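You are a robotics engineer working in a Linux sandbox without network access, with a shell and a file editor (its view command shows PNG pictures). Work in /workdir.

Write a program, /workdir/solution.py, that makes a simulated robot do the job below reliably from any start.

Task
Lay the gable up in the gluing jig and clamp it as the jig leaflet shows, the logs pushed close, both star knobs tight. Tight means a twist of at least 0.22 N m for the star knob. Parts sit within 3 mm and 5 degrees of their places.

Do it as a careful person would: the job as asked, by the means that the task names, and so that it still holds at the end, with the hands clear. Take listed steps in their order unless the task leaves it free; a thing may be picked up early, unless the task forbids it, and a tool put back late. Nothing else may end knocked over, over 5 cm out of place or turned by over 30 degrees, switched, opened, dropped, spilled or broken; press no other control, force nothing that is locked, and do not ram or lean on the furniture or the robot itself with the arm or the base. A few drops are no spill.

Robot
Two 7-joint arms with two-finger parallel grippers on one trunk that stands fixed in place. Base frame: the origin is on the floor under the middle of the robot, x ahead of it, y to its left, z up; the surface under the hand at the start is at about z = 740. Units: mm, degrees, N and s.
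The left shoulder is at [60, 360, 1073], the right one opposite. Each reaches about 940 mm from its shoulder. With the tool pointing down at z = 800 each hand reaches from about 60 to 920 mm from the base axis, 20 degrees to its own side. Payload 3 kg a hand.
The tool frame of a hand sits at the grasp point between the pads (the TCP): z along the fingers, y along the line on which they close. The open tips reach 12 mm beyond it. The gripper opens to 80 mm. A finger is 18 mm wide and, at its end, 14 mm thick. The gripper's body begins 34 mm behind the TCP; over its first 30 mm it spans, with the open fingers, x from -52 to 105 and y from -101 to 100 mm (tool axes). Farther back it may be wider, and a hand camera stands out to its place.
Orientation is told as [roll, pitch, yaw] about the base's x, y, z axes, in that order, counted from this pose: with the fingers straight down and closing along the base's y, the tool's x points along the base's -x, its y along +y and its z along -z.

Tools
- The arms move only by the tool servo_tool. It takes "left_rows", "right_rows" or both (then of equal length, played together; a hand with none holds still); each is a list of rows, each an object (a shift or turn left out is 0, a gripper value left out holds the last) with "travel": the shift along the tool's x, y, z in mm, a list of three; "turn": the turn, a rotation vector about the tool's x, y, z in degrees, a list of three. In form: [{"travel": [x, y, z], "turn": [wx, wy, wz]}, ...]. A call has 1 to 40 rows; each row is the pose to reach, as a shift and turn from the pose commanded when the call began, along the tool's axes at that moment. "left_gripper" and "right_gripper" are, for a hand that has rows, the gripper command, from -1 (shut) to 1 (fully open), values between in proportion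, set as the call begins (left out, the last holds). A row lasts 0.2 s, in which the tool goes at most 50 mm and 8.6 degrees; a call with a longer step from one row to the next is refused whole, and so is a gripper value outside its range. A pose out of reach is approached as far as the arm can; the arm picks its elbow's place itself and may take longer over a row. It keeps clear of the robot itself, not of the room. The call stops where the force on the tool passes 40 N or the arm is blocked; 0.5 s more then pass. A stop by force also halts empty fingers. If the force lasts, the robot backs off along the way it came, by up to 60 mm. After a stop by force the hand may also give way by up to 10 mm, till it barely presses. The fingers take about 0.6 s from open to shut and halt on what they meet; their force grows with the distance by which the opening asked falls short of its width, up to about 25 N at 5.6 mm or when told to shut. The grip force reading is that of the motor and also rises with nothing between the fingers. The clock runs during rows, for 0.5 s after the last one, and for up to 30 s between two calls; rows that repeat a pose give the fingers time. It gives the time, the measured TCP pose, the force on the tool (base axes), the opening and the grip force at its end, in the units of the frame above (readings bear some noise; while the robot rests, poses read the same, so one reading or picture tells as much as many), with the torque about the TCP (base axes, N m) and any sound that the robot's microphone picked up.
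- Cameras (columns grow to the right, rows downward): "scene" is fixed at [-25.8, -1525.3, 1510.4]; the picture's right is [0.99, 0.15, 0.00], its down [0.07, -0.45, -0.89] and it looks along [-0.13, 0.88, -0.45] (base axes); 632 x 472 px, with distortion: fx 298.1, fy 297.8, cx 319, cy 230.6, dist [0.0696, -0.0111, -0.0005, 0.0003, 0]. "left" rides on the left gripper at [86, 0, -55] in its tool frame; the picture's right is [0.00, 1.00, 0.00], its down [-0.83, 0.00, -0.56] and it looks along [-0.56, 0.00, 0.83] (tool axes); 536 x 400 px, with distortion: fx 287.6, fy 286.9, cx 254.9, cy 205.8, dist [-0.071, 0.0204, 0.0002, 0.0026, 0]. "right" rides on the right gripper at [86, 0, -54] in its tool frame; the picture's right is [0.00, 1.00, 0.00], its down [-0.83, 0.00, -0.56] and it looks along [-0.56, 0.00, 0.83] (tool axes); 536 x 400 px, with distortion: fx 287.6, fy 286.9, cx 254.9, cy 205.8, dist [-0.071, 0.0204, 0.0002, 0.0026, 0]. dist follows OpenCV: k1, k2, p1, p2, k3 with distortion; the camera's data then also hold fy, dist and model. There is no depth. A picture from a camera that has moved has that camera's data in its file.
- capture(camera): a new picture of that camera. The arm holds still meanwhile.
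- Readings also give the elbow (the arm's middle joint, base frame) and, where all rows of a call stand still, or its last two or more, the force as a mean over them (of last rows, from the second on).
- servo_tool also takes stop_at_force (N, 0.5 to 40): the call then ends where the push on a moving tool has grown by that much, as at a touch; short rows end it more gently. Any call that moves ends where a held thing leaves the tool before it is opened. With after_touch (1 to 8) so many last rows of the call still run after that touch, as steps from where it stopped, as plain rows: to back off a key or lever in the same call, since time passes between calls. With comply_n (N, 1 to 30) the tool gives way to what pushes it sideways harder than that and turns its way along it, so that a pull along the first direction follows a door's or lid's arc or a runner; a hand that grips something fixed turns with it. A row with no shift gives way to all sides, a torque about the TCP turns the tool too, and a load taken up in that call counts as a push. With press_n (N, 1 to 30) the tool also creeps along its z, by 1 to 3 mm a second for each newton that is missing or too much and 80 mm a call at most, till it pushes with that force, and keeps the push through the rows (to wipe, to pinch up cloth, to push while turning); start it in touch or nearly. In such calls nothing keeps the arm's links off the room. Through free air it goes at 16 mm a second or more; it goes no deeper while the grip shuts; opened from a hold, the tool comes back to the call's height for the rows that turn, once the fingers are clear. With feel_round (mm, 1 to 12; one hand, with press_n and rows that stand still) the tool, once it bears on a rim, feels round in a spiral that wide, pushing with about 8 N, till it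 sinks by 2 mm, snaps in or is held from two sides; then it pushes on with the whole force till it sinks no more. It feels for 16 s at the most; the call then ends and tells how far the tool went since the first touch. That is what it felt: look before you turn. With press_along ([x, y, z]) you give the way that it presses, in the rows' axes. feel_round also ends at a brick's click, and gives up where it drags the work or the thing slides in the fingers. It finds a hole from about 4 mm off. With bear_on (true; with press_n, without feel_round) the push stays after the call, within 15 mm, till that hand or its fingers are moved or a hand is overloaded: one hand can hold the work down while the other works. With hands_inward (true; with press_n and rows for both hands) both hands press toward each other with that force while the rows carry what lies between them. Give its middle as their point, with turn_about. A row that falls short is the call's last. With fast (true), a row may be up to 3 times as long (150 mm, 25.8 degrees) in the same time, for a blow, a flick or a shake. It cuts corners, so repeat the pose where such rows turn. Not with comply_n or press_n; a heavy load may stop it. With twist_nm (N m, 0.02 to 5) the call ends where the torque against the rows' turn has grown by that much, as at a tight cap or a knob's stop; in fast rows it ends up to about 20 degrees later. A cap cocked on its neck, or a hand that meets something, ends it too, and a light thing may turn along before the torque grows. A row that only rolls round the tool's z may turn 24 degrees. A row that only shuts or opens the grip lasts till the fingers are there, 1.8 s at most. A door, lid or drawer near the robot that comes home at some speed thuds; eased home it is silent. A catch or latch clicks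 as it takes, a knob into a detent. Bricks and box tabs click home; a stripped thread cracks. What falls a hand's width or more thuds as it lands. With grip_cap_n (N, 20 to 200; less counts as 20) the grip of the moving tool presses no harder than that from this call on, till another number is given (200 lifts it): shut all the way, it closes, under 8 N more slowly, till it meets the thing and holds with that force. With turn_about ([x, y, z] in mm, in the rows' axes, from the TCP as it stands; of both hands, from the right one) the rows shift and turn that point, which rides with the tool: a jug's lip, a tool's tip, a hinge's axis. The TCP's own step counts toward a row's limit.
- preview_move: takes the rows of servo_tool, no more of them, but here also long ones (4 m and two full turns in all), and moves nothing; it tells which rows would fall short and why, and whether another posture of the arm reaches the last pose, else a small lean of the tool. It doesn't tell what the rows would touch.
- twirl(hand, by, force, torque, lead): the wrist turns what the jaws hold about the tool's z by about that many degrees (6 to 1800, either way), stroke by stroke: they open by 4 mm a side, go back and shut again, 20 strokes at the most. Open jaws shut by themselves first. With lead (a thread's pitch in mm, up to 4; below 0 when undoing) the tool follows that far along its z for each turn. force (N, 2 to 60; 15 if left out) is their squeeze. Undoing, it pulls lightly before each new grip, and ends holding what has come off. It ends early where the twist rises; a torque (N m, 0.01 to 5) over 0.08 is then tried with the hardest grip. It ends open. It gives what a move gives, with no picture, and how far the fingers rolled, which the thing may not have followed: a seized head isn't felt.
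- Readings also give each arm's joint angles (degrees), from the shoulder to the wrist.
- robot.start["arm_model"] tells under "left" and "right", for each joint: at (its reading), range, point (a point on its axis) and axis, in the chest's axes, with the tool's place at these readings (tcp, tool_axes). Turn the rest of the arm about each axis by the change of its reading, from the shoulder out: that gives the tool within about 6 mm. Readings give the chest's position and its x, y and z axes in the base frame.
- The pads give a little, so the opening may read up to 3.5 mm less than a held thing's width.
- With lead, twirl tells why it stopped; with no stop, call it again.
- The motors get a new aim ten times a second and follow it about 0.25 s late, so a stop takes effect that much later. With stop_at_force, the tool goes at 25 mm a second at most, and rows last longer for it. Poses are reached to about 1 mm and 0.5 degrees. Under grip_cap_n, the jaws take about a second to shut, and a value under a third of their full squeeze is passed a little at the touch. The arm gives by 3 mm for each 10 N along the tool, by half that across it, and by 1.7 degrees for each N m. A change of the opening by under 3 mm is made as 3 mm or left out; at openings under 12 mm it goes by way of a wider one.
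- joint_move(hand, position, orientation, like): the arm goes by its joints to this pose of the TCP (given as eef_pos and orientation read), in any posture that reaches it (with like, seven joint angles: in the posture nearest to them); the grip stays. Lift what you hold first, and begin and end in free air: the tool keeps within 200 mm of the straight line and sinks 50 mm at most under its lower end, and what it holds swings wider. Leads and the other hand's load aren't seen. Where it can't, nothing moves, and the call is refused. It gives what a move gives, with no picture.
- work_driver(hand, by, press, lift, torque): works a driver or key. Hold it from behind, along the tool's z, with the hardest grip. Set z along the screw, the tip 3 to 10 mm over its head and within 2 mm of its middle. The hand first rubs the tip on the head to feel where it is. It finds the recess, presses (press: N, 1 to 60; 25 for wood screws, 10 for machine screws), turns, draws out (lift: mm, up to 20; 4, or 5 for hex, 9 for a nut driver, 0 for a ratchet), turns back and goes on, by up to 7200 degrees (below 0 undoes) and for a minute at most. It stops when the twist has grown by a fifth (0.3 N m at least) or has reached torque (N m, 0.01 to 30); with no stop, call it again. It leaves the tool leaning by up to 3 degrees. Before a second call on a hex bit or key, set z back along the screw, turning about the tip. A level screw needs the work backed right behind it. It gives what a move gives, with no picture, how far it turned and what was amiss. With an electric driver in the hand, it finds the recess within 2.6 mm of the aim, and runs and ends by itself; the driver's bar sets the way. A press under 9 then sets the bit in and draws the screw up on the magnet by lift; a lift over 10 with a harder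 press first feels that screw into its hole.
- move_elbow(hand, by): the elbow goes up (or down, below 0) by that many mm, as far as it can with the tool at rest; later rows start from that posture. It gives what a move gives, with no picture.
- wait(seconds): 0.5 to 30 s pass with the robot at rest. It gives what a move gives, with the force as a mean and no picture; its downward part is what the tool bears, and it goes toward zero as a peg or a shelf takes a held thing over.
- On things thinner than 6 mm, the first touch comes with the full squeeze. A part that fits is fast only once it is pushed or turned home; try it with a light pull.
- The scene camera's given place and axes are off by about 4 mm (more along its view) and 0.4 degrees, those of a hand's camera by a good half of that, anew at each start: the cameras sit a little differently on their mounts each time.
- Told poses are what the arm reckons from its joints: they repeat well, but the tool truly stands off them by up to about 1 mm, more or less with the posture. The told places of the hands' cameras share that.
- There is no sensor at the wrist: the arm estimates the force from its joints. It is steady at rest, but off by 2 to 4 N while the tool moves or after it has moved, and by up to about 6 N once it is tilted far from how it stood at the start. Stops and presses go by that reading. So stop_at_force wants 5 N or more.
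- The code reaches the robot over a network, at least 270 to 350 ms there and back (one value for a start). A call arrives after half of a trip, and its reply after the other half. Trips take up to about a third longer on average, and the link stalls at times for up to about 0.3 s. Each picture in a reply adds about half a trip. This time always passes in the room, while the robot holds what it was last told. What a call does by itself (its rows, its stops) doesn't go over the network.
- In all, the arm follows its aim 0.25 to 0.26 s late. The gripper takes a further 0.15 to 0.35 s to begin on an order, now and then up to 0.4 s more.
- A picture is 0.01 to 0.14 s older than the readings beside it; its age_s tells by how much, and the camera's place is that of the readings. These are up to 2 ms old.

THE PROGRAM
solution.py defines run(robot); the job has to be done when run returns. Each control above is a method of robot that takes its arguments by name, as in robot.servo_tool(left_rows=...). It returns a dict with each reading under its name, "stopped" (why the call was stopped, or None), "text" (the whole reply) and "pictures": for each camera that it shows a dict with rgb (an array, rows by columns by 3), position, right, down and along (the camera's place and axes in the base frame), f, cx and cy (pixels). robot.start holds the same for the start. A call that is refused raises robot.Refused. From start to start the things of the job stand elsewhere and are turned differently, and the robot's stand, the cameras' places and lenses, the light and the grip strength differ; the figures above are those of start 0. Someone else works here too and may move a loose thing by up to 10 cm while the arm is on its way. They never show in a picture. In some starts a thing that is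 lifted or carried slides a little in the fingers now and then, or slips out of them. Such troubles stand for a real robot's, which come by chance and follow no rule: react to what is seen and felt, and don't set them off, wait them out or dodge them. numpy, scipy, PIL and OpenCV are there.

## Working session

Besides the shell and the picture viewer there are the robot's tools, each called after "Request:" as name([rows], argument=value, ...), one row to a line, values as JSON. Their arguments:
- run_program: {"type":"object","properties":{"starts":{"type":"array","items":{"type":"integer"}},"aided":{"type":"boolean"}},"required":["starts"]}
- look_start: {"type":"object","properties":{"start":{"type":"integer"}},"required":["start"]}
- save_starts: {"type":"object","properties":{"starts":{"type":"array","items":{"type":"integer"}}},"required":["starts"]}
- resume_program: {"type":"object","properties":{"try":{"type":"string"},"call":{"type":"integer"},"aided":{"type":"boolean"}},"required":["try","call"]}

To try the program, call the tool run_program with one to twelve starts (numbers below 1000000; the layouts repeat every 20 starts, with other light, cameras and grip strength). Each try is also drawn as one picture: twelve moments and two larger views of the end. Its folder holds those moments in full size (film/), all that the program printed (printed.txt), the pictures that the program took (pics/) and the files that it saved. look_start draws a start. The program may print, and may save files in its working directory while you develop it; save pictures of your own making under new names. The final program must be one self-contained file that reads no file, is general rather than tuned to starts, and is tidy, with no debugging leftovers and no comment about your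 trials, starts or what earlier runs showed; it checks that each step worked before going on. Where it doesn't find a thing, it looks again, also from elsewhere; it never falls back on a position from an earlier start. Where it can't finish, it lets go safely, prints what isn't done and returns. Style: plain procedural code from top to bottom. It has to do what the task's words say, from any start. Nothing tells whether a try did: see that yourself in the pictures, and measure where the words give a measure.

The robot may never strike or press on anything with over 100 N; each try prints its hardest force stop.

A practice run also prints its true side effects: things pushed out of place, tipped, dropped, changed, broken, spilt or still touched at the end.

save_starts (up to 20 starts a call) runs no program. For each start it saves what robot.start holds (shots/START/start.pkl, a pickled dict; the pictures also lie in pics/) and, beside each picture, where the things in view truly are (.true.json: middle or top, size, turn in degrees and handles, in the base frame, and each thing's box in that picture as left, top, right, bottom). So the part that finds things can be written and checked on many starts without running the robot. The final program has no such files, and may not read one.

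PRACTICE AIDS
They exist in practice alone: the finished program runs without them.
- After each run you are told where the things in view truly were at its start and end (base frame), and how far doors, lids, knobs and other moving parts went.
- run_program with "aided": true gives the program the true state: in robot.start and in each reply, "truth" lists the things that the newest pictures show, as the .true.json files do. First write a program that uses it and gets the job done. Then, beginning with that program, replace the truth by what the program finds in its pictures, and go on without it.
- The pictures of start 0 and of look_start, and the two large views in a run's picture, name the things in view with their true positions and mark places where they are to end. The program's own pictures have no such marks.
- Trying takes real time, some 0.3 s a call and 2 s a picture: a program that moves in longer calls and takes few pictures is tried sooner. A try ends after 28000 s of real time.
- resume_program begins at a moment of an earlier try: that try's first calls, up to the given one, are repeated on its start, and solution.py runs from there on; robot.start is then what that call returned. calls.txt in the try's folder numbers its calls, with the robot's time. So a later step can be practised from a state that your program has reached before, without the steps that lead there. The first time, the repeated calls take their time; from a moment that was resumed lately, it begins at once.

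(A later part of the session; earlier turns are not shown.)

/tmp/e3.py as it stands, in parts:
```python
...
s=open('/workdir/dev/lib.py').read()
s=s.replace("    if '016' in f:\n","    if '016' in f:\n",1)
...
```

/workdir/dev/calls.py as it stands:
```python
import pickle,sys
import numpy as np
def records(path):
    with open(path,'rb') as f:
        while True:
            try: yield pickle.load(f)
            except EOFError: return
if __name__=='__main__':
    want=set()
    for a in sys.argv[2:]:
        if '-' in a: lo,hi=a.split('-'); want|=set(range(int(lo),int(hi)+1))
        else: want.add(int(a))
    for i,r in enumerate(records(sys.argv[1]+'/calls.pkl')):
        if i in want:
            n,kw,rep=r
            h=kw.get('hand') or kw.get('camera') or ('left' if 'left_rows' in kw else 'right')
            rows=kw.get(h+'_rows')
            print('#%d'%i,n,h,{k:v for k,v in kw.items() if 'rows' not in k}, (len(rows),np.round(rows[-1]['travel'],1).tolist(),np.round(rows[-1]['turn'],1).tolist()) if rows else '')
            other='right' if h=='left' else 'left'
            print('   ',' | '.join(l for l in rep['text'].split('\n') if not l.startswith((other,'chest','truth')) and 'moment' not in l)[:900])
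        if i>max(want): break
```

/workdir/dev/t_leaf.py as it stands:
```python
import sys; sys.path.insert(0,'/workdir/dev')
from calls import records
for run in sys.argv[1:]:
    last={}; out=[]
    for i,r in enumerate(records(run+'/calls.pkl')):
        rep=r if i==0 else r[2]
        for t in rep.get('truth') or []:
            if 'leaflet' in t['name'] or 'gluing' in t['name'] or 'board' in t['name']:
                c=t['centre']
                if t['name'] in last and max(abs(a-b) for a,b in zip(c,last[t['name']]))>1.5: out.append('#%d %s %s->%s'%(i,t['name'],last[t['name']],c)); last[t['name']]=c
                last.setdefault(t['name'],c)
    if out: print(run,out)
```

Request:
run_program(starts=[181,182,184,185,186,187,188,189,190,193], aided=true)

```text
start 181: the program ran to its end; ended at 1523 s after 512 calls; force stops 0; side effects: none; picture: runs/023_start181/film.png
truly, at the start (base frame, mm): eaves mitered log middle [625.0, 271.0, 756.0], turned -90.0 degrees; lower mitered log middle [495.0, 287.0, 756.0], turned -90.0 degrees; upper mitered log middle [677.0, 238.0, 756.0], turned 95.0 degrees; peak mitered log middle [553.0, 385.0, 756.0], turned -103.0 degrees; heel spacer middle [726.0, -426.0, 756.0], turned 158.0 degrees; clamping bar middle [480.0, -421.0, 755.0], turned 88.0 degrees; thick washer middle [620.0, -245.0, 758.0], turned -90.0 degrees; heel spacer middle [724.0, -472.0, 756.0], turned -155.0 degrees; clamping bar middle [550.0, -315.0, 755.0], turned -90.0 degrees; thick washer middle [620.0, -315.0, 758.0], turned -90.0 degrees; star knob middle [527.0, -474.0, 759.0], turned -93.0 degrees; star knob middle [762.0, -373.0, 751.0], turned -83.0 degrees; gable stock board middle [600.0, 275.0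, 744.0], turned -90.0 degrees; gluing jig middle [620.0, -30.0, 771.0], turned -90.0 degrees; clamp board middle [600.0, -335.0, 751.0], turned -90.0 degrees; doll blanket middle [894.0, 425.0, 761.0], its own corners [[863.0, 425.0, 741.0], [871.0, 326.0, 742.0], [909.0, 357.0, 753.0], [998.0, 542.0, 750.0]], 29% lying open
truly, at the end (base frame, mm): eaves mitered log middle [559.0, -31.0, 768.0], turned -90.0 degrees; lower mitered log middle [579.0, -32.0, 768.0], turned -90.0 degrees; upper mitered log middle [598.0, -32.0, 768.0], turned -90.0 degrees; clamping bar middle [627.0, -67.0, 781.0], turned 0.0 degrees; clamping bar middle [627.0, 3.0, 781.0], turned -1.0 degrees; star knob middle [653.0, 2.0, 801.0], turned -73.0 degrees; star knob middle [653.0, -68.0, 801.0], turned -96.0 degrees
Setback: test drop of the peak log
Setback: test drop of the eaves log
Setback: test drop of the spacer
Setback: test drop of the bar
Setback: test drop of the bar
Setback: test drop of the washer
Setback: test drop of the knob
Setback: the knob is no longer where it was
Setback: the knob slipped out of the fingers
The gable is laid up and clamped.

start 182: the program ran to its end; ended at 2726 s after 1204 calls; force stops 0; side effects: none; picture: runs/023_start182/film.png
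truly, at the start (base frame, mm): eaves mitered log middle [525.0, 371.0, 756.0], turned -90.0 degrees; lower mitered log middle [380.0, 452.0, 756.0], turned 92.0 degrees; upper mitered log middle [590.0, 363.0, 756.0], turned -90.0 degrees; peak mitered log middle [461.0, 397.0, 756.0], turned 113.0 degrees; clamping bar middle [356.0, -298.0, 755.0], turned -103.0 degrees; thick washer middle [520.0, -145.0, 758.0], turned -90.0 degrees; heel spacer middle [568.0, -329.0, 756.0], turned -37.0 degrees; clamping bar middle [450.0, -215.0, 755.0], turned -90.0 degrees; thick washer middle [520.0, -215.0, 758.0], turned -90.0 degrees; star knob middle [631.0, -195.0, 759.0], turned -45.0 degrees; star knob middle [365.0, -158.0, 759.0], turned 166.0 degrees; clamp board middle [500.0, -235.0, 751.0], turned -90.0 degrees; bed leaflet middle [789.0, -350.0, 873.0], turned -90.0 degrees; gable stock board middle [500.0, 375.0, 744.0], turned -90.0 degrees; gluing jig middle [520.0, 70.0, 771.0], turned -90.0 degrees; jig leaflet middle [780.0, 202.0, 873.0], turned -91.0 degrees
truly, at the end (base frame, mm): eaves mitered log middle [460.0, 70.0, 768.0], turned -90.0 degrees; lower mitered log middle [480.0, 70.0, 768.0], turned -90.0 degrees; upper mitered log middle [499.0, 70.0, 768.0], turned -90.0 degrees; clamping bar middle [528.0, 35.0, 781.0], turned 0.0 degrees; clamping bar middle [528.0, 105.0, 781.0], turned 0.0 degrees; star knob middle [631.0, -195.0, 759.0], turned -45.0 degrees; star knob middle [365.0, -158.0, 759.0], turned 166.0 degrees
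Setback: the lower log slipped out of the fingers
Setback: test drop of the spacer
Setback: test drop of the spacer
Setback: test drop of the bar
Setback: test drop of the washer
Setback: test drop of the washer
Setback: the washer was not found
Setback: the washer was not found
Setback: the washer was not found
Setback: the washer was not found
Setback: the washer was not found
Setback: the washer was not found
Setback: the washer was not found
Setback: the washer was not found
Setback: the washer was not found
Setback: the washer was not found
Setback: the washer was not found
Setback: the washer was not found
Setback: the washer was not found
Not done: washer, knob, knob

start 184: the program ran to its end; ended at 2451 s after 1083 calls; force stops 0; side effects: none; picture: runs/023_start184/film.png
truly, at the start (base frame, mm): eaves mitered log middle [625.0, 421.0, 756.0], turned -90.0 degrees; lower mitered log middle [434.0, 364.0, 752.0], turned 100.0 degrees; upper mitered log middle [690.0, 413.0, 756.0], turned -90.0 degrees; peak mitered log middle [531.0, 474.0, 756.0], turned 86.0 degrees; heel spacer middle [641.0, -261.0, 756.0], turned 81.0 degrees; clamping bar middle [454.0, -239.0, 753.0], turned -71.0 degrees; thick washer middle [634.0, -97.0, 758.0], turned -90.0 degrees; heel spacer middle [702.0, -314.0, 756.0], turned -154.0 degrees; clamping bar middle [570.0, -247.0, 755.0], turned -96.0 degrees; thick washer middle [634.0, -167.0, 758.0], turned -90.0 degrees; star knob middle [754.0, -180.0, 759.0], turned -97.0 degrees; star knob middle [712.0, -113.0, 759.0], turned 144.0 degrees; clamp board middle [614.0, -187.0, 751.0], turned -90.0 degrees; gable stock board middle [600.0, 425.0, 744.0], turned -90.0 degrees; gluing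 jig middle [620.0, 120.0, 771.0], turned -90.0 degrees; bed leaflet middle [889.0, -300.0, 873.0], turned -90.0 degrees
truly, at the end (base frame, mm): eaves mitered log middle [560.0, 120.0, 768.0], turned -90.0 degrees; lower mitered log middle [580.0, 120.0, 768.0], turned -90.0 degrees; upper mitered log middle [599.0, 120.0, 768.0], turned -90.0 degrees; heel spacer middle [696.0, 155.0, 768.0], turned 110.0 degrees; clamping bar middle [628.0, 155.0, 781.0], turned 0.0 degrees; thick washer middle [647.0, 79.0, 797.0], turned -60.0 degrees; heel spacer middle [696.0, 85.0, 768.0], turned -122.0 degrees; clamping bar middle [628.0, 85.0, 781.0], turned 0.0 degrees; thick washer middle [654.0, 155.0, 789.0], turned -60.0 degrees; star knob middle [755.0, -180.0, 759.0], turned -97.0 degrees; star knob middle [712.0, -113.0, 759.0], turned 144.0 degrees
Setback: the views of the jig do not agree
Setback: test drop of the peak log
Setback: test drop of the lower log
Setback: test drop of the spacer
Setback: test drop of the bar
Setback: test drop of the washer
Setback: the washer was not found
Setback: the washer was not found
Setback: the washer was not found
Setback: the washer was not found
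Setback: the washer was not found
Setback: the washer was not found
Setback: the washer was not found
Setback: the washer was not found
Setback: the washer was not found
Setback: the washer is no longer where it was
Setback: the washer is no longer where it was
Setback: the washer is no longer where it was
Setback: the washer is no longer where it was
Setback: the washer is no longer where it was
Not done: washer, knob, knob

start 185: the program ran to its end; ended at 3209 s after 1393 calls; force stops 0; side effects: none; picture: runs/023_start185/film.png
truly, at the start (base frame, mm): eaves mitered log middle [475.0, 371.0, 756.0], turned -90.0 degrees; lower mitered log middle [314.0, 327.0, 756.0], turned 131.0 degrees; upper mitered log middle [553.0, 314.0, 756.0], turned 90.0 degrees; peak mitered log middle [322.0, 456.0, 756.0], turned -178.0 degrees; heel spacer middle [519.0, -266.0, 756.0], turned -52.0 degrees; clamping bar middle [304.0, -157.0, 755.0], turned 117.0 degrees; clamping bar middle [400.0, -215.0, 755.0], turned -90.0 degrees; star knob middle [592.0, -283.0, 759.0], turned -70.0 degrees; star knob middle [516.0, -348.0, 759.0], turned 1.0 degrees; gable stock board middle [450.0, 375.0, 744.0], turned -90.0 degrees; bed leaflet middle [739.0, -350.0, 873.0], turned -90.0 degrees; doll blanket middle [744.0, 525.0, 761.0], its own corners [[713.0, 525.0, 741.0], [721.0, 427.0, 742.0], [759.0, 458.0, 753.0], [848.0, 643.0, 750.0]], 29% lying open; jig leaflet middle [723.0, 129.0, 873.0], turned -92.0 degrees; clamp board middle [450.0, -235.0, 751.0], turned -90.0 degrees; gluing jig middle [470.0, 70.0, 771.0], turned -90.0 degrees
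truly, at the end (base frame, mm): eaves mitered log middle [409.0, 70.0, 768.0], turned -89.0 degrees; lower mitered log middle [428.0, 71.0, 768.0], turned -90.0 degrees; upper mitered log middle [448.0, 70.0, 768.0], turned -90.0 degrees; clamping bar middle [476.0, 106.0, 781.0], turned 0.0 degrees; clamping bar middle [477.0, 35.0, 781.0], turned 1.0 degrees; star knob middle [592.0, -283.0, 759.0], turned -70.0 degrees; star knob middle [516.0, -348.0, 759.0], turned 1.0 degrees
Setback: test drop of the upper log
Setback: test drop of the lower log
Setback: test drop of the spacer
Setback: test drop of the spacer
Setback: test drop of the bar
Setback: test drop of the bar
Setback: the bar slipped out of the fingers
Setback: the washer was not found
Setback: the washer was not found
Setback: the washer was not found
Setback: the washer was not found
Setback: the washer was not found
Setback: the washer was not found
Setback: the washer was not found
Setback: the washer was not found
Setback: the washer was not found
Setback: the washer was not found
Setback: the washer was not found
Setback: the washer was not found
Setback: the washer was not found
Setback: the washer was not found
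Not done: washer, knob, knob

start 186: the program ran to its end; ended at 4670 s after 1220 calls; force stops 0; side effects: none; picture: runs/023_start186/film.png
truly, at the start (base frame, mm): eaves mitered log middle [475.0, 421.0, 756.0], turned -90.0 degrees; lower mitered log middle [345.0, 437.0, 756.0], turned -90.0 degrees; upper mitered log middle [540.0, 413.0, 756.0], turned -90.0 degrees; peak mitered log middle [437.0, 526.0, 756.0], turned -84.0 degrees; heel spacer middle [456.0, -277.0, 756.0], turned -3.0 degrees; clamping bar middle [318.0, -210.0, 755.0], turned 121.0 degrees; thick washer middle [482.0, -104.0, 758.0], turned -89.0 degrees; clamping bar middle [414.0, -176.0, 755.0], turned -89.0 degrees; thick washer middle [484.0, -174.0, 758.0], turned -89.0 degrees; star knob middle [568.0, -299.0, 759.0], turned 92.0 degrees; star knob middle [549.0, -189.0, 759.0], turned 99.0 degrees; gable stock board middle [450.0, 425.0, 744.0], turned -90.0 degrees; gluing jig middle [470.0, 120.0, 771.0], turned -90.0 degrees; clamp board middle [464.0, -195.0, 751.0], turned -89.0 degrees; jig leaflet middle [735.0, 170.0, 873.0], turned -90.0 degrees; doll blanket middle [744.0, 575.0, 761.0], its own corners [[713.0, 575.0, 741.0], [721.0, 476.0, 742.0], [759.0, 507.0, 753.0], [848.0, 692.0, 750.0]], 29% lying open
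truly, at the end (base frame, mm): eaves mitered log middle [409.0, 120.0, 768.0], turned -89.0 degrees; clamping bar middle [476.0, 156.0, 781.0], turned 1.0 degrees
truly, parts that move: gift box left lid wing turns from 90 (shut) to 0 (open) degrees: 0 at the start, 0 to 0 on the way, 0 at the end; gift box lid flap turns from 90 (shut) to 0 (open) degrees: 0 at the start, 0 to 0 on the way, 0 at the end; gift box lid turns from 90 (shut) to 0 (open) degrees: 0 at the start, 0 to 0 on the way, 0 at the end
Setback: test drop of the upper log
Setback: test drop of the lower log
Setback: test drop of the eaves log
Setback: test drop of the spacer
Setback: test drop of the bar
Setback: test drop of the knob
Setback: test drop of the knob
Setback: the knob did not tighten
Setback: the knob was not found
Setback: the knob was not found
Setback: the knob was not found
Setback: the knob was not found
Setback: the knob was not found
Setback: the knob was not found
Setback: the knob was not found
Setback: the knob was not found
Setback: the knob was not found
Setback: the knob was not found
Setback: the knob was not found
Setback: the knob was not found
Not done: knob

start 187: the program ran to its end; ended at 3289 s after 1442 calls; force stops 0; side effects: none; picture: runs/023_start187/film.png
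truly, at the start (base frame, mm): eaves mitered log middle [558.0, 322.0, 756.0], turned -89.0 degrees; lower mitered log middle [427.0, 336.0, 756.0], turned -89.0 degrees; upper mitered log middle [623.0, 315.0, 756.0], turned -89.0 degrees; peak mitered log middle [489.0, 402.0, 756.0], turned -112.0 degrees; heel spacer middle [412.0, -210.0, 756.0], turned 106.0 degrees; clamping bar middle [635.0, -429.0, 755.0], turned -78.0 degrees; thick washer middle [570.0, -195.0, 758.0], turned -90.0 degrees; clamping bar middle [407.0, -327.0, 755.0], turned 58.0 degrees; thick washer middle [570.0, -265.0, 758.0], turned -90.0 degrees; star knob middle [514.0, -371.0, 759.0], turned 149.0 degrees; star knob middle [668.0, -229.0, 759.0], turned -112.0 degrees; clamp board middle [550.0, -285.0, 751.0], turned -90.0 degrees; bed leaflet middle [839.0, -400.0, 873.0], turned -90.0 degrees; gable stock board middle [532.0, 326.0, 744.0], turned -89.0 degrees; gluing jig middle [570.0, 20.0, 771.0], turned -90.0 degrees; jig leaflet middle [835.0, 70.0, 873.0], turned -90.0 degrees
truly, at the end (base frame, mm): clamping bar middle [578.0, 55.0, 781.0], turned 0.0 degrees; star knob middle [514.0, -371.0, 759.0], turned 149.0 degrees
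truly, parts that move: gift box left lid wing turns from 90 (shut) to 0 (open) degrees: 0 at the start, 0 to 0 on the way, 0 at the end; gift box left back ear turns from 90 (shut) to 0 (open) degrees: 0 at the start, 0 to 0 on the way, 0 at the end; gift box left side turns from 90 (shut) to 0 (open) degrees: 0 at the start, 0 to 0 on the way, 0 at the end; gift box lid flap turns from 90 (shut) to 0 (open) degrees: 0 at the start, 0 to 0 on the way, 0 at the end
Setback: test drop of the peak log
Setback: test drop of the upper log
Setback: test drop of the eaves log
Setback: test drop of the spacer
Setback: test drop of the spacer
Setback: test drop of the bar
Setback: the bar slipped out of the fingers
Setback: test drop of the washer
Setback: the washer was not found
Setback: the washer was not found
Setback: the washer was not found
Setback: the washer was not found
Setback: the washer was not found
Setback: the washer was not found
Setback: the washer was not found
Setback: the washer was not found
Setback: the washer was not found
Setback: the washer was not found
Setback: the washer was not found
Setback: the washer was not found
Setback: the washer was not found
Setback: the washer was not found
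Not done: washer, knob, knob

start 188: the program ran to its end; ended at 1375 s after 455 calls; force stops 0; side effects: none; picture: runs/023_start188/film.png
truly, at the start (base frame, mm): eaves mitered log middle [475.0, 271.0, 756.0], turned -90.0 degrees; lower mitered log middle [308.0, 348.0, 756.0], turned -114.0 degrees; upper mitered log middle [540.0, 263.0, 756.0], turned -90.0 degrees; peak mitered log middle [410.0, 279.0, 756.0], turned -90.0 degrees; heel spacer middle [416.0, -351.0, 756.0], turned -92.0 degrees; clamping bar middle [303.0, -405.0, 755.0], turned -87.0 degrees; thick washer middle [449.0, -243.0, 758.0], turned -92.0 degrees; heel spacer middle [553.0, -343.0, 756.0], turned 68.0 degrees; clamping bar middle [477.0, -447.0, 755.0], turned 146.0 degrees; thick washer middle [447.0, -313.0, 758.0], turned -92.0 degrees; star knob middle [537.0, -263.0, 759.0], turned 161.0 degrees; star knob middle [493.0, -326.0, 759.0], turned -86.0 degrees; gable stock board middle [450.0, 275.0, 744.0], turned -90.0 degrees; clamp board middle [426.0, -332.0, 751.0], turned -92.0 degrees; jig leaflet middle [725.0, 71.0, 873.0], turned -90.0 degrees; gluing jig middle [470.0, -30.0, 771.0], turned -90.0 degrees
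truly, at the end (base frame, mm): eaves mitered log middle [409.0, -30.0, 768.0], turned -90.0 degrees; lower mitered log middle [428.0, -30.0, 768.0], turned -90.0 degrees; upper mitered log middle [448.0, -30.0, 768.0], turned -90.0 degrees; peak mitered log middle [467.0, -31.0, 768.0], turned -90.0 degrees; heel spacer middle [545.0, -66.0, 768.0], turned 174.0 degrees; clamping bar middle [477.0, -65.0, 781.0], turned 0.0 degrees; thick washer middle [503.0, -66.0, 789.0], turned -70.0 degrees; clamping bar middle [476.0, 5.0, 781.0], turned 0.0 degrees; thick washer middle [502.0, 5.0, 789.0], turned -48.0 degrees; star knob middle [503.0, -66.0, 801.0], turned -17.0 degrees; star knob middle [503.0, 4.0, 801.0], turned -84.0 degrees
Setback: test drop of the upper log
Setback: test drop of the lower log
Setback: test drop of the spacer
Setback: test drop of the spacer
Setback: test drop of the bar
Setback: test drop of the bar
Setback: test drop of the washer
Setback: test drop of the knob
The gable is laid up and clamped.

start 189: the program ran to its end; ended at 3018 s after 1348 calls; force stops 0; side effects: none; picture: runs/023_start189/film.png
truly, at the start (base frame, mm): eaves mitered log middle [625.0, 371.0, 756.0], turned -90.0 degrees; lower mitered log middle [484.0, 417.0, 756.0], turned -61.0 degrees; upper mitered log middle [690.0, 363.0, 756.0], turned -90.0 degrees; peak mitered log middle [560.0, 379.0, 756.0], turned -90.0 degrees; heel spacer middle [722.0, -287.0, 756.0], turned -45.0 degrees; clamping bar middle [480.0, -214.0, 755.0], turned -94.0 degrees; thick washer middle [615.0, -153.0, 758.0], turned -94.0 degrees; clamping bar middle [532.0, -198.0, 755.0], turned -104.0 degrees; thick washer middle [610.0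, -223.0, 758.0], turned -94.0 degrees; star knob middle [603.0, -368.0, 759.0], turned 168.0 degrees; star knob middle [682.0, -382.0, 759.0], turned -128.0 degrees; clamp board middle [589.0, -241.0, 751.0], turned -94.0 degrees; gluing jig middle [620.0, 70.0, 771.0], turned -90.0 degrees; gable stock board middle [600.0, 375.0, 744.0], turned -90.0 degrees; bed leaflet middle [889.0, -350.0, 873.0], turned -90.0 degrees; jig leaflet middle [875.0, 108.0, 873.0], turned -89.0 degrees
truly, at the end (base frame, mm): eaves mitered log middle [560.0, 69.0, 768.0], turned -90.0 degrees; lower mitered log middle [580.0, 70.0, 768.0], turned -90.0 degrees; upper mitered log middle [599.0, 70.0, 768.0], turned -90.0 degrees; peak mitered log middle [619.0, 70.0, 768.0], turned -90.0 degrees; clamping bar middle [628.0, 105.0, 781.0], turned 0.0 degrees; heel spacer middle [696.0, 105.0, 768.0], turned 31.0 degrees; clamping bar middle [628.0, 34.0, 781.0], turned 0.0 degrees; star knob middle [603.0, -368.0, 759.0], turned 168.0 degrees; star knob middle [681.0, -382.0, 759.0], turned -128.0 degrees
Setback: test drop of the peak log
Setback: test drop of the upper log
Setback: test drop of the lower log
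Setback: test drop of the eaves log
Setback: test drop of the spacer
Setback: test drop of the bar
Setback: test drop of the bar
Setback: test drop of the washer
Setback: the washer was not found
Setback: the washer was not found
Setback: the washer was not found
Setback: the washer was not found
Setback: the washer was not found
Setback: the washer was not found
Setback: the washer was not found
Setback: the washer was not found
Setback: the washer was not found
Setback: the washer was not found
Setback: the washer was not found
Setback: the washer is no longer where it was
Setback: the washer is no longer where it was
Setback: the washer is no longer where it was
Not done: washer, knob, knob

start 190: the program ran to its end; ended at 2146 s after 720 calls; force stops 0; side effects: none; picture: runs/023_start190/film.png
truly, at the start (base frame, mm): eaves mitered log middle [625.0, 321.0, 756.0], turned -90.0 degrees; lower mitered log middle [453.0, 321.0, 756.0], turned -117.0 degrees; upper mitered log middle [683.0, 248.0, 756.0], turned 79.0 degrees; peak mitered log middle [560.0, 329.0, 756.0], turned -90.0 degrees; heel spacer middle [499.0, -373.0, 756.0], turned -130.0 degrees; clamping bar middle [463.0, -251.0, 755.0], turned -90.0 degrees; thick washer middle [622.0, -190.0, 758.0], turned -91.0 degrees; heel spacer middle [695.0, -433.0, 753.0], turned 43.0 degrees; clamping bar middle [556.0, -328.0, 755.0], turned -89.0 degrees; thick washer middle [622.0, -260.0, 758.0], turned -91.0 degrees; star knob middle [731.0, -218.0, 759.0], turned -177.0 degrees; star knob middle [565.0, -206.0, 759.0], turned -8.0 degrees; clamp board middle [601.0, -280.0, 751.0], turned -91.0 degrees; gluing jig middle [620.0, 20.0, 771.0], turned -90.0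 degrees; gable stock board middle [600.0, 325.0, 744.0], turned -90.0 degrees
truly, at the end (base frame, mm): eaves mitered log middle [554.0, 17.0, 768.0], turned -89.0 degrees; lower mitered log middle [574.0, 17.0, 768.0], turned -89.0 degrees; upper mitered log middle [593.0, 18.0, 768.0], turned -89.0 degrees; peak mitered log middle [613.0, 18.0, 768.0], turned -89.0 degrees; heel spacer middle [689.0, 55.0, 768.0], turned -104.0 degrees; clamping bar middle [623.0, -17.0, 781.0], turned 2.0 degrees; thick washer middle [647.0, 54.0, 789.0], turned -76.0 degrees; heel spacer middle [691.0, -15.0, 768.0], turned 105.0 degrees; clamping bar middle [621.0, 54.0, 781.0], turned 1.0 degrees; thick washer middle [649.0, -15.0, 789.0], turned -133.0 degrees; star knob middle [649.0, -16.0, 801.0], turned -146.0 degrees; star knob middle [647.0, 54.0, 801.0], turned -36.0 degrees
Setback: test drop of the eaves log
Setback: test drop of the spacer
Setback: test drop of the spacer
Setback: test drop of the bar
Setback: test drop of the bar
Setback: test drop of the washer
Setback: the washer was not found
Setback: the washer had to be drawn clear first
Setback: the washer had to be drawn clear first
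Setback: test drop of the knob
Setback: the jig is no longer where it was
Setback: test drop of the knob
Setback: the fingers met something beside the knob
The gable is laid up and clamped.

start 193: the program ran to its end; ended at 1598 s after 564 calls; force stops 1, the hardest at 40 N; side effects: none; picture: runs/023_start193/film.png
truly, at the start (base frame, mm): eaves mitered log middle [525.0, 271.0, 756.0], turned -90.0 degrees; lower mitered log middle [420.0, 358.0, 756.0], turned -92.0 degrees; upper mitered log middle [590.0, 263.0, 756.0], turned -90.0 degrees; peak mitered log middle [342.0, 232.0, 755.0], turned -114.0 degrees; heel spacer middle [567.0, -304.0, 756.0], turned -168.0 degrees; clamping bar middle [351.0, -265.0, 755.0], turned 60.0 degrees; thick washer middle [521.0, -247.0, 758.0], turned -90.0 degrees; heel spacer middle [624.0, -315.0, 756.0], turned 175.0 degrees; clamping bar middle [441.0, -287.0, 755.0], turned 83.0 degrees; thick washer middle [521.0, -317.0, 758.0], turned -90.0 degrees; star knob middle [648.0, -448.0, 759.0], turned -63.0 degrees; star knob middle [573.0, -415.0, 759.0], turned 38.0 degrees; gable stock board middle [500.0, 275.0, 744.0], turned -90.0 degrees; clamp board middle [501.0, -337.0, 751.0], turned -90.0 degrees; gluing jig middle [520.0, -30.0, 771.0], turned -90.0 degrees; bed leaflet middle [789.0, -450.0, 873.0], turned -90.0 degrees
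truly, at the end (base frame, mm): eaves mitered log middle [455.0, -31.0, 768.0], turned -92.0 degrees; lower mitered log middle [475.0, -31.0, 768.0], turned -92.0 degrees; upper mitered log middle [494.0, -31.0, 768.0], turned -92.0 degrees; peak mitered log middle [514.0, -32.0, 768.0], turned 88.0 degrees; heel spacer middle [592.0, 1.0, 768.0], turned 165.0 degrees; clamping bar middle [523.0, -67.0, 781.0], turned -1.0 degrees; thick washer middle [551.0, 1.0, 789.0], turned 25.0 degrees; heel spacer middle [590.0, -69.0, 768.0], turned -167.0 degrees; clamping bar middle [524.0, 3.0, 781.0], turned -1.0 degrees; star knob middle [548.0, -68.0, 801.0], turned -61.0 degrees; star knob middle [550.0, 2.0, 801.0], turned 105.0 degrees
Setback: test drop of the peak log
Setback: test drop of the lower log
Setback: test drop of the eaves log
Setback: the eaves log is no longer where it was
Setback: the spacer is no longer where it was
Setback: test drop of the spacer
Setback: test drop of the spacer
Setback: test drop of the bar
Setback: test drop of the washer
Setback: test drop of the washer
Setback: test drop of the knob
Setback: test drop of the knob
The gable is laid up and clamped.
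```

```bash
cd /workdir; export OMP_NUM_THREADS=1; cat > dev/t_last.py <<'E'
# where the parts of a kind were last seen (truth), with the call numbers
import sys; sys.path.insert(0,'/workdir/dev')
from calls import records
import numpy as np
word=sys.argv[1]
for run in sys.argv[2:]:
    seen=[]; J=None
    for i,r in enumerate(records(run+'/calls.pkl')):
        rep=r if i==0 else r[2]
        for t in rep.get('truth') or []:
            if 'gluing' in t['name'] and J is None: J=np.r_[t['centre'][:2],0]
            if word in t['name'] and 'size' in t and 'leaflet' not in t['name'] and J is not None:
                c=np.array(t['centre'])-J
                m=[s for s in seen if np.abs(s[0]-c).max()<3]
                if m: m[0][3]=i
                else: seen.append([c,t['tilt'],i,i])
    print(run[5:],'J',J[:2],' '.join('%s/T%d#%d-%d'%(str(c.astype(int).tolist()).replace(' ',''),t,a,b) for c,t,a,b in seen))
E
python dev/t_last.py washer runs/023_start{182,184,185,187,189,190}; python dev/t_last.py knob runs/023_start{186,181}; grep -h "TESTDROP washer" runs/023_start{182,184,185,187,189,190}/trace.txt; head -12 runs/023_start184/trace.txt | cut -c1-200; python dev/t_leaf.py runs/023_*
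```

```text
023_start182 J [520.  70.] [0,-215,758]/T0#1-273 [0,-285,758]/T0#1-255 [0,-285,783]/T0#256-256 [19,-105,838]/T0#257-257 [22,-75,762]/T0#258-289 [0,-215,784]/T0#274-274 [34,36,837]/T1#275-276 [34,35,813]/T0#277-277 [34,35,792]/T0#278-279 [34,36,789]/T0#280-1196 [23,-75,787]/T0#290-290 [31,-43,833]/T0#291-291 [11,-44,789]/T180#292-1196
023_start184 J [620. 120.] [14,-217,758]/T0#1-304 [14,-287,758]/T0#1-324 [14,-216,784]/T0#305-305 [24,-84,839]/T0#306-306 [27,-41,797]/T49#307-1083 [15,-287,784]/T0#325-325 [33,35,838]/T0#326-327 [33,35,815]/T0#328-328 [34,35,794]/T0#329-330 [34,35,789]/T0#331-1083
023_start185 J [470.  70.] [0,-215,758]/T0#3-261 [0,-285,758]/T0#3-404 [-2,-220,759]/T53#262-1387 [-1,-284,783]/T0#405-405 [32,35,836]/T0#406-407 [33,34,813]/T1#408-408 [33,35,793]/T1#409-410 [33,35,789]/T0#411-1385
023_start187 J [570.  20.] [0,-215,758]/T0#1-299 [0,-285,758]/T0#1-382 [-16,-214,755]/T22#300-442 [0,-285,783]/T0#383-383 [27,-25,836]/T0#384-384 [31,13,768]/T29#385-1434 [-16,-215,780]/T22#443-443 [36,36,832]/T22#444-446 [36,35,811]/T6#447-447 [36,35,804]/T6#448-448 [34,36,790]/T6#449-1434 [34,36,821]/T6#452-452 [32,33,833]/T7#453-454 [31,34,813]/T7#455-455 [32,34,804]/T6#456-456
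023_start189 J [620.  70.] [-5,-223,758]/T0#1-396 [-10,-293,758]/T0#1-394 [-10,-293,783]/T0#395-395 [-3,-242,837]/T0#396-396 [-4,-221,761]/T24#397-410 [7,-197,750]/T0#397-412 [2,-222,761]/T90#411-1348 [6,-198,776]/T0#413-413 [32,35,833]/T0#414-415 [33,35,810]/T0#416-416 [33,35,790]/T0#417-1348
023_start190 J [620.  20.] [2,-210,758]/T0#1-306 [2,-280,758]/T0#1-288 [1,-280,783]/T0#289-289 [25,-45,837]/T1#290-290 [31,8,768]/T30#291-444 [2,-210,783]/T0#307-307 [33,35,837]/T1#308-309 [34,36,812]/T1#310-310 [34,35,791]/T1#311-539 [34,7,762]/T0#445-473 [56,-5,762]/T0#474-501 [56,-6,787]/T0#502-502 [34,-35,835]/T0#503-504 [34,-34,810]/T1#505-505 [34,-34,789]/T1#506-539 [29,33,789]/T0#540-720 [30,-37,789]/T0#540-720
023_start186 J [470. 120.] [98,-419,759]/T0#1-310 [79,-309,759]/T0#1-347 [98,-420,784]/T0#311-311 [94,-393,832]/T0#312-312 [86,-349,759]/T0#313-329 [85,-349,784]/T0#330-330 [36,34,832]/T0#331-332 [34,35,818]/T1#333-333 [34,35,808]/T0#334-335 [34,36,804]/T0#336-336 [32,37,801]/T0#337-1212 [79,-309,785]/T0#348-348 [60,-192,832]/T0#349-349 [55,-133,771]/T180#350-366 [54,-134,796]/T180#367-367 [33,-35,840]/T178#368-369 [32,-32,827]/T179#370-370 [33,-33,815]/T179#371-372 [33,-34,802]/T178#373-1212
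023_start181 J [620. -30.] [-93,-444,759]/T0#1-387 [142,-343,751]/T3#1-436 [-93,-444,784]/T0#388-388 [-22,-174,832]/T0#389-389 [-10,-132,771]/T0#390-419 [-10,-131,797]/T0#420-420 [34,33,832]/T0#421-422 [34,32,818]/T1#423-423 [33,32,808]/T0#424-425 [33,32,805]/T0#426-426 [33,32,802]/T0#427-512 [142,-343,776]/T3#437-437 [-159,0,787]/T3#438-438 [-160,-1,751]/T3#439-450 [-161,-1,775]/T0#451-451 [-124,24,750]/T180#452-479 [-123,24,775]/T180#480-480 [-162,-1,794]/T106#481-481 [-162,-1,760]/T106#482-482 [-203,-1,754]/T39#483-497 [-204,-6,777]/T39#498-498 [33,-37,832]/T1#499-500 [33,-38,818]/T1#501-501 [33,-37,811]/T5#502-502 [33,-38,808]/T0#503-505 [33,-38,805]/T0#506-506 [33,-38,802]/T0#507-512
 592 #258 TESTDROP washer [550.4, 71.8, 845.0, -0.0, 0.1, 41.9]
 666 #292 TESTDROP washer [553.5, 35.3, 844.9, -0.1, 0.2, -29.8]
 707 #307 TESTDROP washer [653.7, 142.9, 844.9, -0.0, -0.1, -16.3]
 912 #385 TESTDROP washer [604.1, 54.8, 845.0, 0.0, 0.2, 29.9]
 918 #397 TESTDROP washer [630.8, -62.0, 844.9, 0.1, 0.1, 30.2]
 652 #291 TESTDROP washer [653.7, 55.1, 844.9, -0.1, 0.2, 30.1]
   6 #3      fit jig 6 0.6 moved [-0.2, -0.6, 1.7]
   6 #3 jig [615.8, 121.4, 761.0, 0.0, 0.0, 0.3]
  20 #11 MISHAP in calibrate the views of the jig do not agree
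  29 #14      fit jig 6 0.62 moved [1.7, 1.9, -0.4]
  29 #14 jig [617.7, 121.9, 761.0, 0.0, 0.0, -0.1]
  44 #22 cal right [620.6, 120.2, 760.0, 0.0, -0.1, -0.0] [-1.3, 1.5, 3.3, -0.2, -0.1, 0.3]
  67 #31 cal left [620.5, 120.1, 761.6, -0.0, -0.0, -0.1] [0.4, 0.0, -2.9, 0.1, 0.0, -0.0]
  82 #39   loose eaves [625,421,757,0,0,-90] 0.80 | lower [434,364,752,-12,2,100] 0.66 | upper [690,413,757,0,0,-90] 0.73 | peak [531,474,756,0,0,85] 0.51
  82 #39 SEARCHED peak log [([531.4, 473.9, 756.4, 0.1, -0.0, 85.4], 0.51)] [([531.0, 474.0, 756.0], 86.0, 0)]
  97 #41      fit peak log 1 0.65 moved [0.0, 0.7, -0.2]
  97 #41 grasp peak log left [531.4, 474.3, 764.5, 0.2, 0.0, 85.3] open 33.5 cost 1.31 
 105 #45 TOOK peak log [0.3, 0.0, 7.8, -180.0, -0.0, -180.0] w 18.6
runs/023_start181 ['#327 gluing jig [620.0, -30.0, 771.0]->[619.0, -32.0, 771.0]']
runs/023_start186 ['#338 gluing jig [470.0, 120.0, 771.0]->[468.0, 121.0, 771.0]']
runs/023_start190 ['#540 gluing jig [620.0, 20.0, 771.0]->[616.0, 17.0, 771.0]', '#543 gluing jig [616.0, 17.0, 771.0]->[614.0, 18.0, 771.0]']
runs/023_start193 ['#362 gluing jig [520.0, -30.0, 771.0]->[516.0, -32.0, 771.0]']
```

```bash
cd /workdir; ls; wc -l src/*; ls runs | tail -20; df -h . | tail -1
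```

```text
dev
pics
runs
shots
solution.py
src
src_v1
src_v2
start0
truth_all.txt
   60 src/00_head.py
  130 src/10_geometry.py
   19 src/20_shapes.py
  172 src/30_fit.py
  287 src/40_find.py
  223 src/50_plan.py
  121 src/60_move.py
  395 src/70_steps.py
   88 src/80_run.py
 1495 total
016_start171
016_start172
016_start174
016_start179
017_start171
018_start160
019_start179
020_start174
021_start172
022_start163
023_start181
023_start182
023_start184
023_start185
023_start186
023_start187
023_start188
023_start189
023_start190
023_start193
/dev/vda        252G  9.9G   72G  13% /
```

```bash
cd /workdir; cat src/00_head.py src/10_geometry.py src/20_shapes.py
```

```text
"""Lay the gable up in the gluing jig and clamp it as the leaflet shows.

The four logs are laid and pushed home, peak first. The heel spacers, the clamping bars,
the washers and the star knobs follow, and the knobs are turned tight. Everything is
located by fitting its known edges to the hand cameras' pictures: before it is taken,
while it is held and after it is let go. Lengths are in mm, angles in degrees, forces in N.
"""
from contextlib import suppress
from types import SimpleNamespace

import cv2
import numpy as np
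from scipy.spatial import ConvexHull
from scipy.spatial.transform import Rotation

# The table and the things on it. The jig's measures count from the middle of its base's top.
TABLE_Z = 740.0
MAP_X, MAP_Y = (150.0, 950.0), (-760.0, 760.0)
BOARD_HEIGHT, JIG_HEIGHT, PEG_HEIGHT = 9.0, 21.0, 8.0
FENCE_X, STUD_X, PIN_X, POST_Y = 8.95, 34.2, 76.2, 35.0
STUD_TOP, PIN_TOP = 41.0, 23.0
LOG_WIDTH = 19.5
LEAFLET_X = 298.0  # from the bench to the leaflets' feet
LOGS = ("peak log", "upper log", "lower log", "eaves log")
CLAMP_PARTS = ("bar", "washer", "spacer", "knob")

# For each kind: the mix of log red, green and blue in which it stands out.
CONTRAST = {"jig": (1, 0, -1), "board": (0, 0, -1), "spacer": (1, 0, 0), "bar": (1, 0, -1),
            "washer": (0, 0, 1), "knob": (-1, 0, 0), **dict.fromkeys(LOGS, (1, 0, 0))}
# Its log of red over blue, less that of the jig's base.
TINT = {"spacer": -0.12, "bar": 0.58, "washer": -0.65, "knob": -0.65, **dict.fromkeys(LOGS, -0.27)}
# The share of its edges that must be seen for it to count as found.
FOUND = {"bar": 0.33, "spacer": 0.42, "washer": 0.55, "knob": 0.27, **dict.fromkeys(LOGS, 0.33)}
SEEN_IN_PLACE = 0.38
# Where along it the pads take it, best first: the camera must see an end or a hole.
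GRIP_AT = {"peak log": (0, -15, 15), "upper log": (0, -25, 20), "lower log": (-10, -40, 20),
           "eaves log": (-30, -55, 0), "bar": (47, 30, 60, 5), "spacer": (0,), "washer": (0,), "knob": (0,)}

# The robot.
SIDE = {"left": 1, "right": -1}
SHOULDER = np.array([60.0, 360.0, 1073.0])
NEAREST, FARTHEST = 224.0, 706.0
FINGERS_DOWN = np.diag([-1.0, 1.0, -1.0, 1.0])
FINGER_THICKNESS = 14.0
CAMERA_PLACE, WRIST_PLACE = np.array([86.0, 0.0, -55.0]), np.array([0.0, 0.0, -207.0])
TRAVEL_Z = TABLE_Z + 105.0
TOUCH_FORCE = 7.0
KNOB_TORQUE, KNOB_PITCH = 0.3, 1.25
TRIES_PER_STEP = 14

# What the program knows as it goes along; start_job fills it.
job = SimpleNamespace()


class Mishap(Exception):
    """A step did not go as planned and has to be tried again."""


class Shortfall(Mishap):
    """The arm did not get to where it was sent."""
# ---------------------------------------------------------------- geometry

def wrap(angle):
    return (angle + 180.0) % 360.0 - 180.0


def frame(place=(0, 0, 0), angles=(0, 0, 0)):
    """4 x 4 pose from a place and roll, pitch, yaw."""
    pose = np.eye(4)
    pose[:3, :3] = Rotation.from_euler("xyz", angles, degrees=True).as_matrix()
    pose[:3, 3] = place
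    return pose


def stepped(step):
    """4 x 4 pose from a shift and a rotation vector."""
    pose = np.eye(4)
    pose[:3, :3] = cv2.Rodrigues(np.radians(step[3:6]))[0]
    pose[:3, 3] = step[:3]
    return pose


def inverse(pose):
    return np.linalg.inv(pose)


def apply(pose, points):
    return np.asarray(points, float) @ pose[:3, :3].T + pose[:3, 3]


def yaw_of(pose):
    return np.degrees(np.arctan2(pose[1, 0], pose[0, 0]))


def tilt_of(pose):
    return np.degrees(np.arccos(np.clip(pose[2, 2], -1, 1)))


def tool_frame(aim):
    """Pose of the tool for an aim [x, y, z, roll, pitch, yaw]."""
    return frame(aim[:3], aim[3:]) @ FINGERS_DOWN


def aim_of(tool, near_yaw):
    """The aim for a tool pose, with the yaw counted on from near_yaw."""
    angles = Rotation.from_matrix((tool @ FINGERS_DOWN)[:3, :3]).as_euler("xyz", degrees=True)
    angles[2] = near_yaw + wrap(angles[2] - near_yaw)
    return np.r_[tool[:3, 3], angles]


def circle(radius, x=0.0, y=0.0, lobes=0.0, count=24):
    angle = np.arange(count) * 2 * np.pi / count
    radii = radius + lobes * np.cos(6 * angle)
    return np.c_[x + radii * np.cos(angle), y + radii * np.sin(angle)]


def rectangle(x0, x1, y0, y1):
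    return np.array([[x0, y0], [x1, y0], [x1, y1], [x0, y1]], float)


def extruded(outline, z0, z1):
    return np.array([[x, y, z] for x, y in outline for z in (z0, z1)])


def convex(corners):
    """The planes round some corners: inside, all of planes @ [x, y, z, 1] are negative."""
    return np.unique(np.round(ConvexHull(corners).equations, 5), axis=0)


def make_shape(prisms, holes=(), spacing=4.0):
    """A body of prisms (anticlockwise outline, foot, top) with holes through it.

    Its edges are sampled as rows of place, direction and the normals of the two faces
    that meet there; those of a hole are short, as it does not show at a grazing angle.
    Samples of long edges weigh less, so that ends and holes count."""
    rows = []
    for index, (outline, z0, z1) in enumerate(list(prisms) + [(o[::-1], a, b) for o, a, b in holes]):
        is_hole, is_round = index >= len(prisms), len(outline) > 8
        sides = np.roll(outline, -1, axis=0) - outline
        lengths = np.linalg.norm(sides, axis=1)
        along = np.c_[sides / lengths[:, None], np.zeros(len(sides))]
        outward = np.cross(along, [0, 0, 1])
        owner = 0 if is_hole else index
        for k, corner in enumerate(outline):
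            count = max(1, int(round(lengths[k] / spacing)))
            for share in (np.arange(count) + 0.5) / count:
                for z, up in ((z0, -1), (z1, 1)) if z1 - z0 > spacing else ((z1, 1),):
                    faces = [0, 0, 0.3 * up] * 2 if is_hole else [*outward[k], 0, 0, up]
                    rows.append(np.r_[corner + share * sides[k], z, along[k], faces, 0, owner, min(1, 8 / count)])
            count = 0 if is_hole else int(round((z1 - z0) / spacing))
            for z in z0 + (np.arange(count) + 0.5) * (z1 - z0) / max(count, 1):
                rows.append(np.r_[corner, z, 0, 0, 1, outward[k], outward[k - 1], is_round, owner, 1])
    rows = np.array(rows)
    pieces = [extruded(*prism) for prism in prisms]
    return {"points": rows[:, 0:3], "tangents": rows[:, 3:6], "face_a": rows[:, 6:9],
            "face_b": rows[:, 9:12], "smooth": rows[:, 12] > 0, "owner": rows[:, 13], "weight": rows[:, 14],
            "pieces": pieces, "solids": [convex(piece) for piece in pieces],
            "corners": np.vstack(pieces), "outline": prisms[0][0], "span": prisms[0][1:],
            "round": len(prisms[0][0]) > 8}


def log_shape(length):
    """A mitred log lies along x; its short side faces +y."""
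    long, short, half = length / 2, length / 2 - LOG_WIDTH, LOG_WIDTH / 2
    outline = np.array([[-long, -half], [long, -half], [short, half], [-short, half]])
    return make_shape([(outline, -7, 7)], spacing=4.5)


def jig_shape():
    """The jig's base, fence, pins and studs; the gable's peak points along x."""
    head = np.array([[FENCE_X, -35.1], [22.5, -39.4], [22.5, 39.4], [FENCE_X, 35.1]])
    wing = np.array([head[3], head[2], [-65.0, 126.7], [-65.0, 109.1]])
    prisms = [(rectangle(-99.4, 99.4, -137.2, 137.2), -JIG_HEIGHT, 0)]
    prisms += [(outline, 0, 9.65) for outline in (head, wing, (wing * [1, -1])[::-1])]
    for y in (-POST_Y, POST_Y):
        prisms.append((circle(4, PIN_X, y, count=12), 0, PIN_TOP - 0.6))
        prisms.append((circle(4, STUD_X, y, count=12), 0, STUD_TOP - 1.5))
    return make_shape(prisms, spacing=5.0)


def finger_corners(opening, margin=0.0):
    """Corners of the four convex pieces that make the two fingers, in the tool frame."""
    pieces = []
    for side in (-1, 1):
        for levels in (((12.0 + margin, 0, 14.5, 9), (-5.5 - margin, 0, 16, 9)),
                       ((-5.5, 7, 16, 9.5), (-22, 13, 27, 11), (-36, 13, 27, 11))):
            pieces.append(np.array([[x * (half + margin), side * (opening / 2 + y), z]
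                                    for z, inner, outer, half in levels for x in (-1, 1)
                                    for y in (inner - margin, outer + margin)]))
    return pieces
SHAPES = {
    "jig": jig_shape(),
    "board": make_shape([(rectangle(-150, 150, -145, 145), -BOARD_HEIGHT, 0)], spacing=10.0),
    "peg": make_shape([(circle(7), -10, 6)]),
    **{name: log_shape(109 + 2 * LOG_WIDTH * row) for row, name in enumerate(LOGS)},
    "spacer": make_shape([(circle(13.05, count=32), -7, 7)], [(circle(4.1, count=16), -7, 7)], 3.0),
    "bar": make_shape([(rectangle(-81.8, 81.8, -10.75, 10.75), -6, 6)],
                      [(circle(4.7, x, count=16), -6, 6) for x in (26, 68)], 5.0),
    "washer": make_shape([(circle(12.1, count=32), -1.5, 1.5)], [(circle(4.5, count=16), -1.5, 1.5)]),
    "knob": make_shape([(circle(16.95, lobes=1.9, count=48), -2, 10.3), (circle(9.4), -10.5, -2)],
                       [(circle(4.7, count=20), -10.5, 10.3)], 3.0),
}
JIG_LABEL = extruded(rectangle(-95, -81, -45, 45), 0, 0.2)

# The leaflet's steps: each part and its place in the jig.
STEPS = [(name, frame((FENCE_X - LOG_WIDTH * (row + 0.5), 0, 7), (0, 0, -90))) for row, name in enumerate(LOGS)]
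STEPS += [(kind, frame((x, y, z))) for kind, x, z in
          (("spacer", PIN_X, 7), ("bar", STUD_X - 26, 20), ("washer", STUD_X, 27.5), ("knob", STUD_X, 39.5))
          for y in (POST_Y, -POST_Y)]
```

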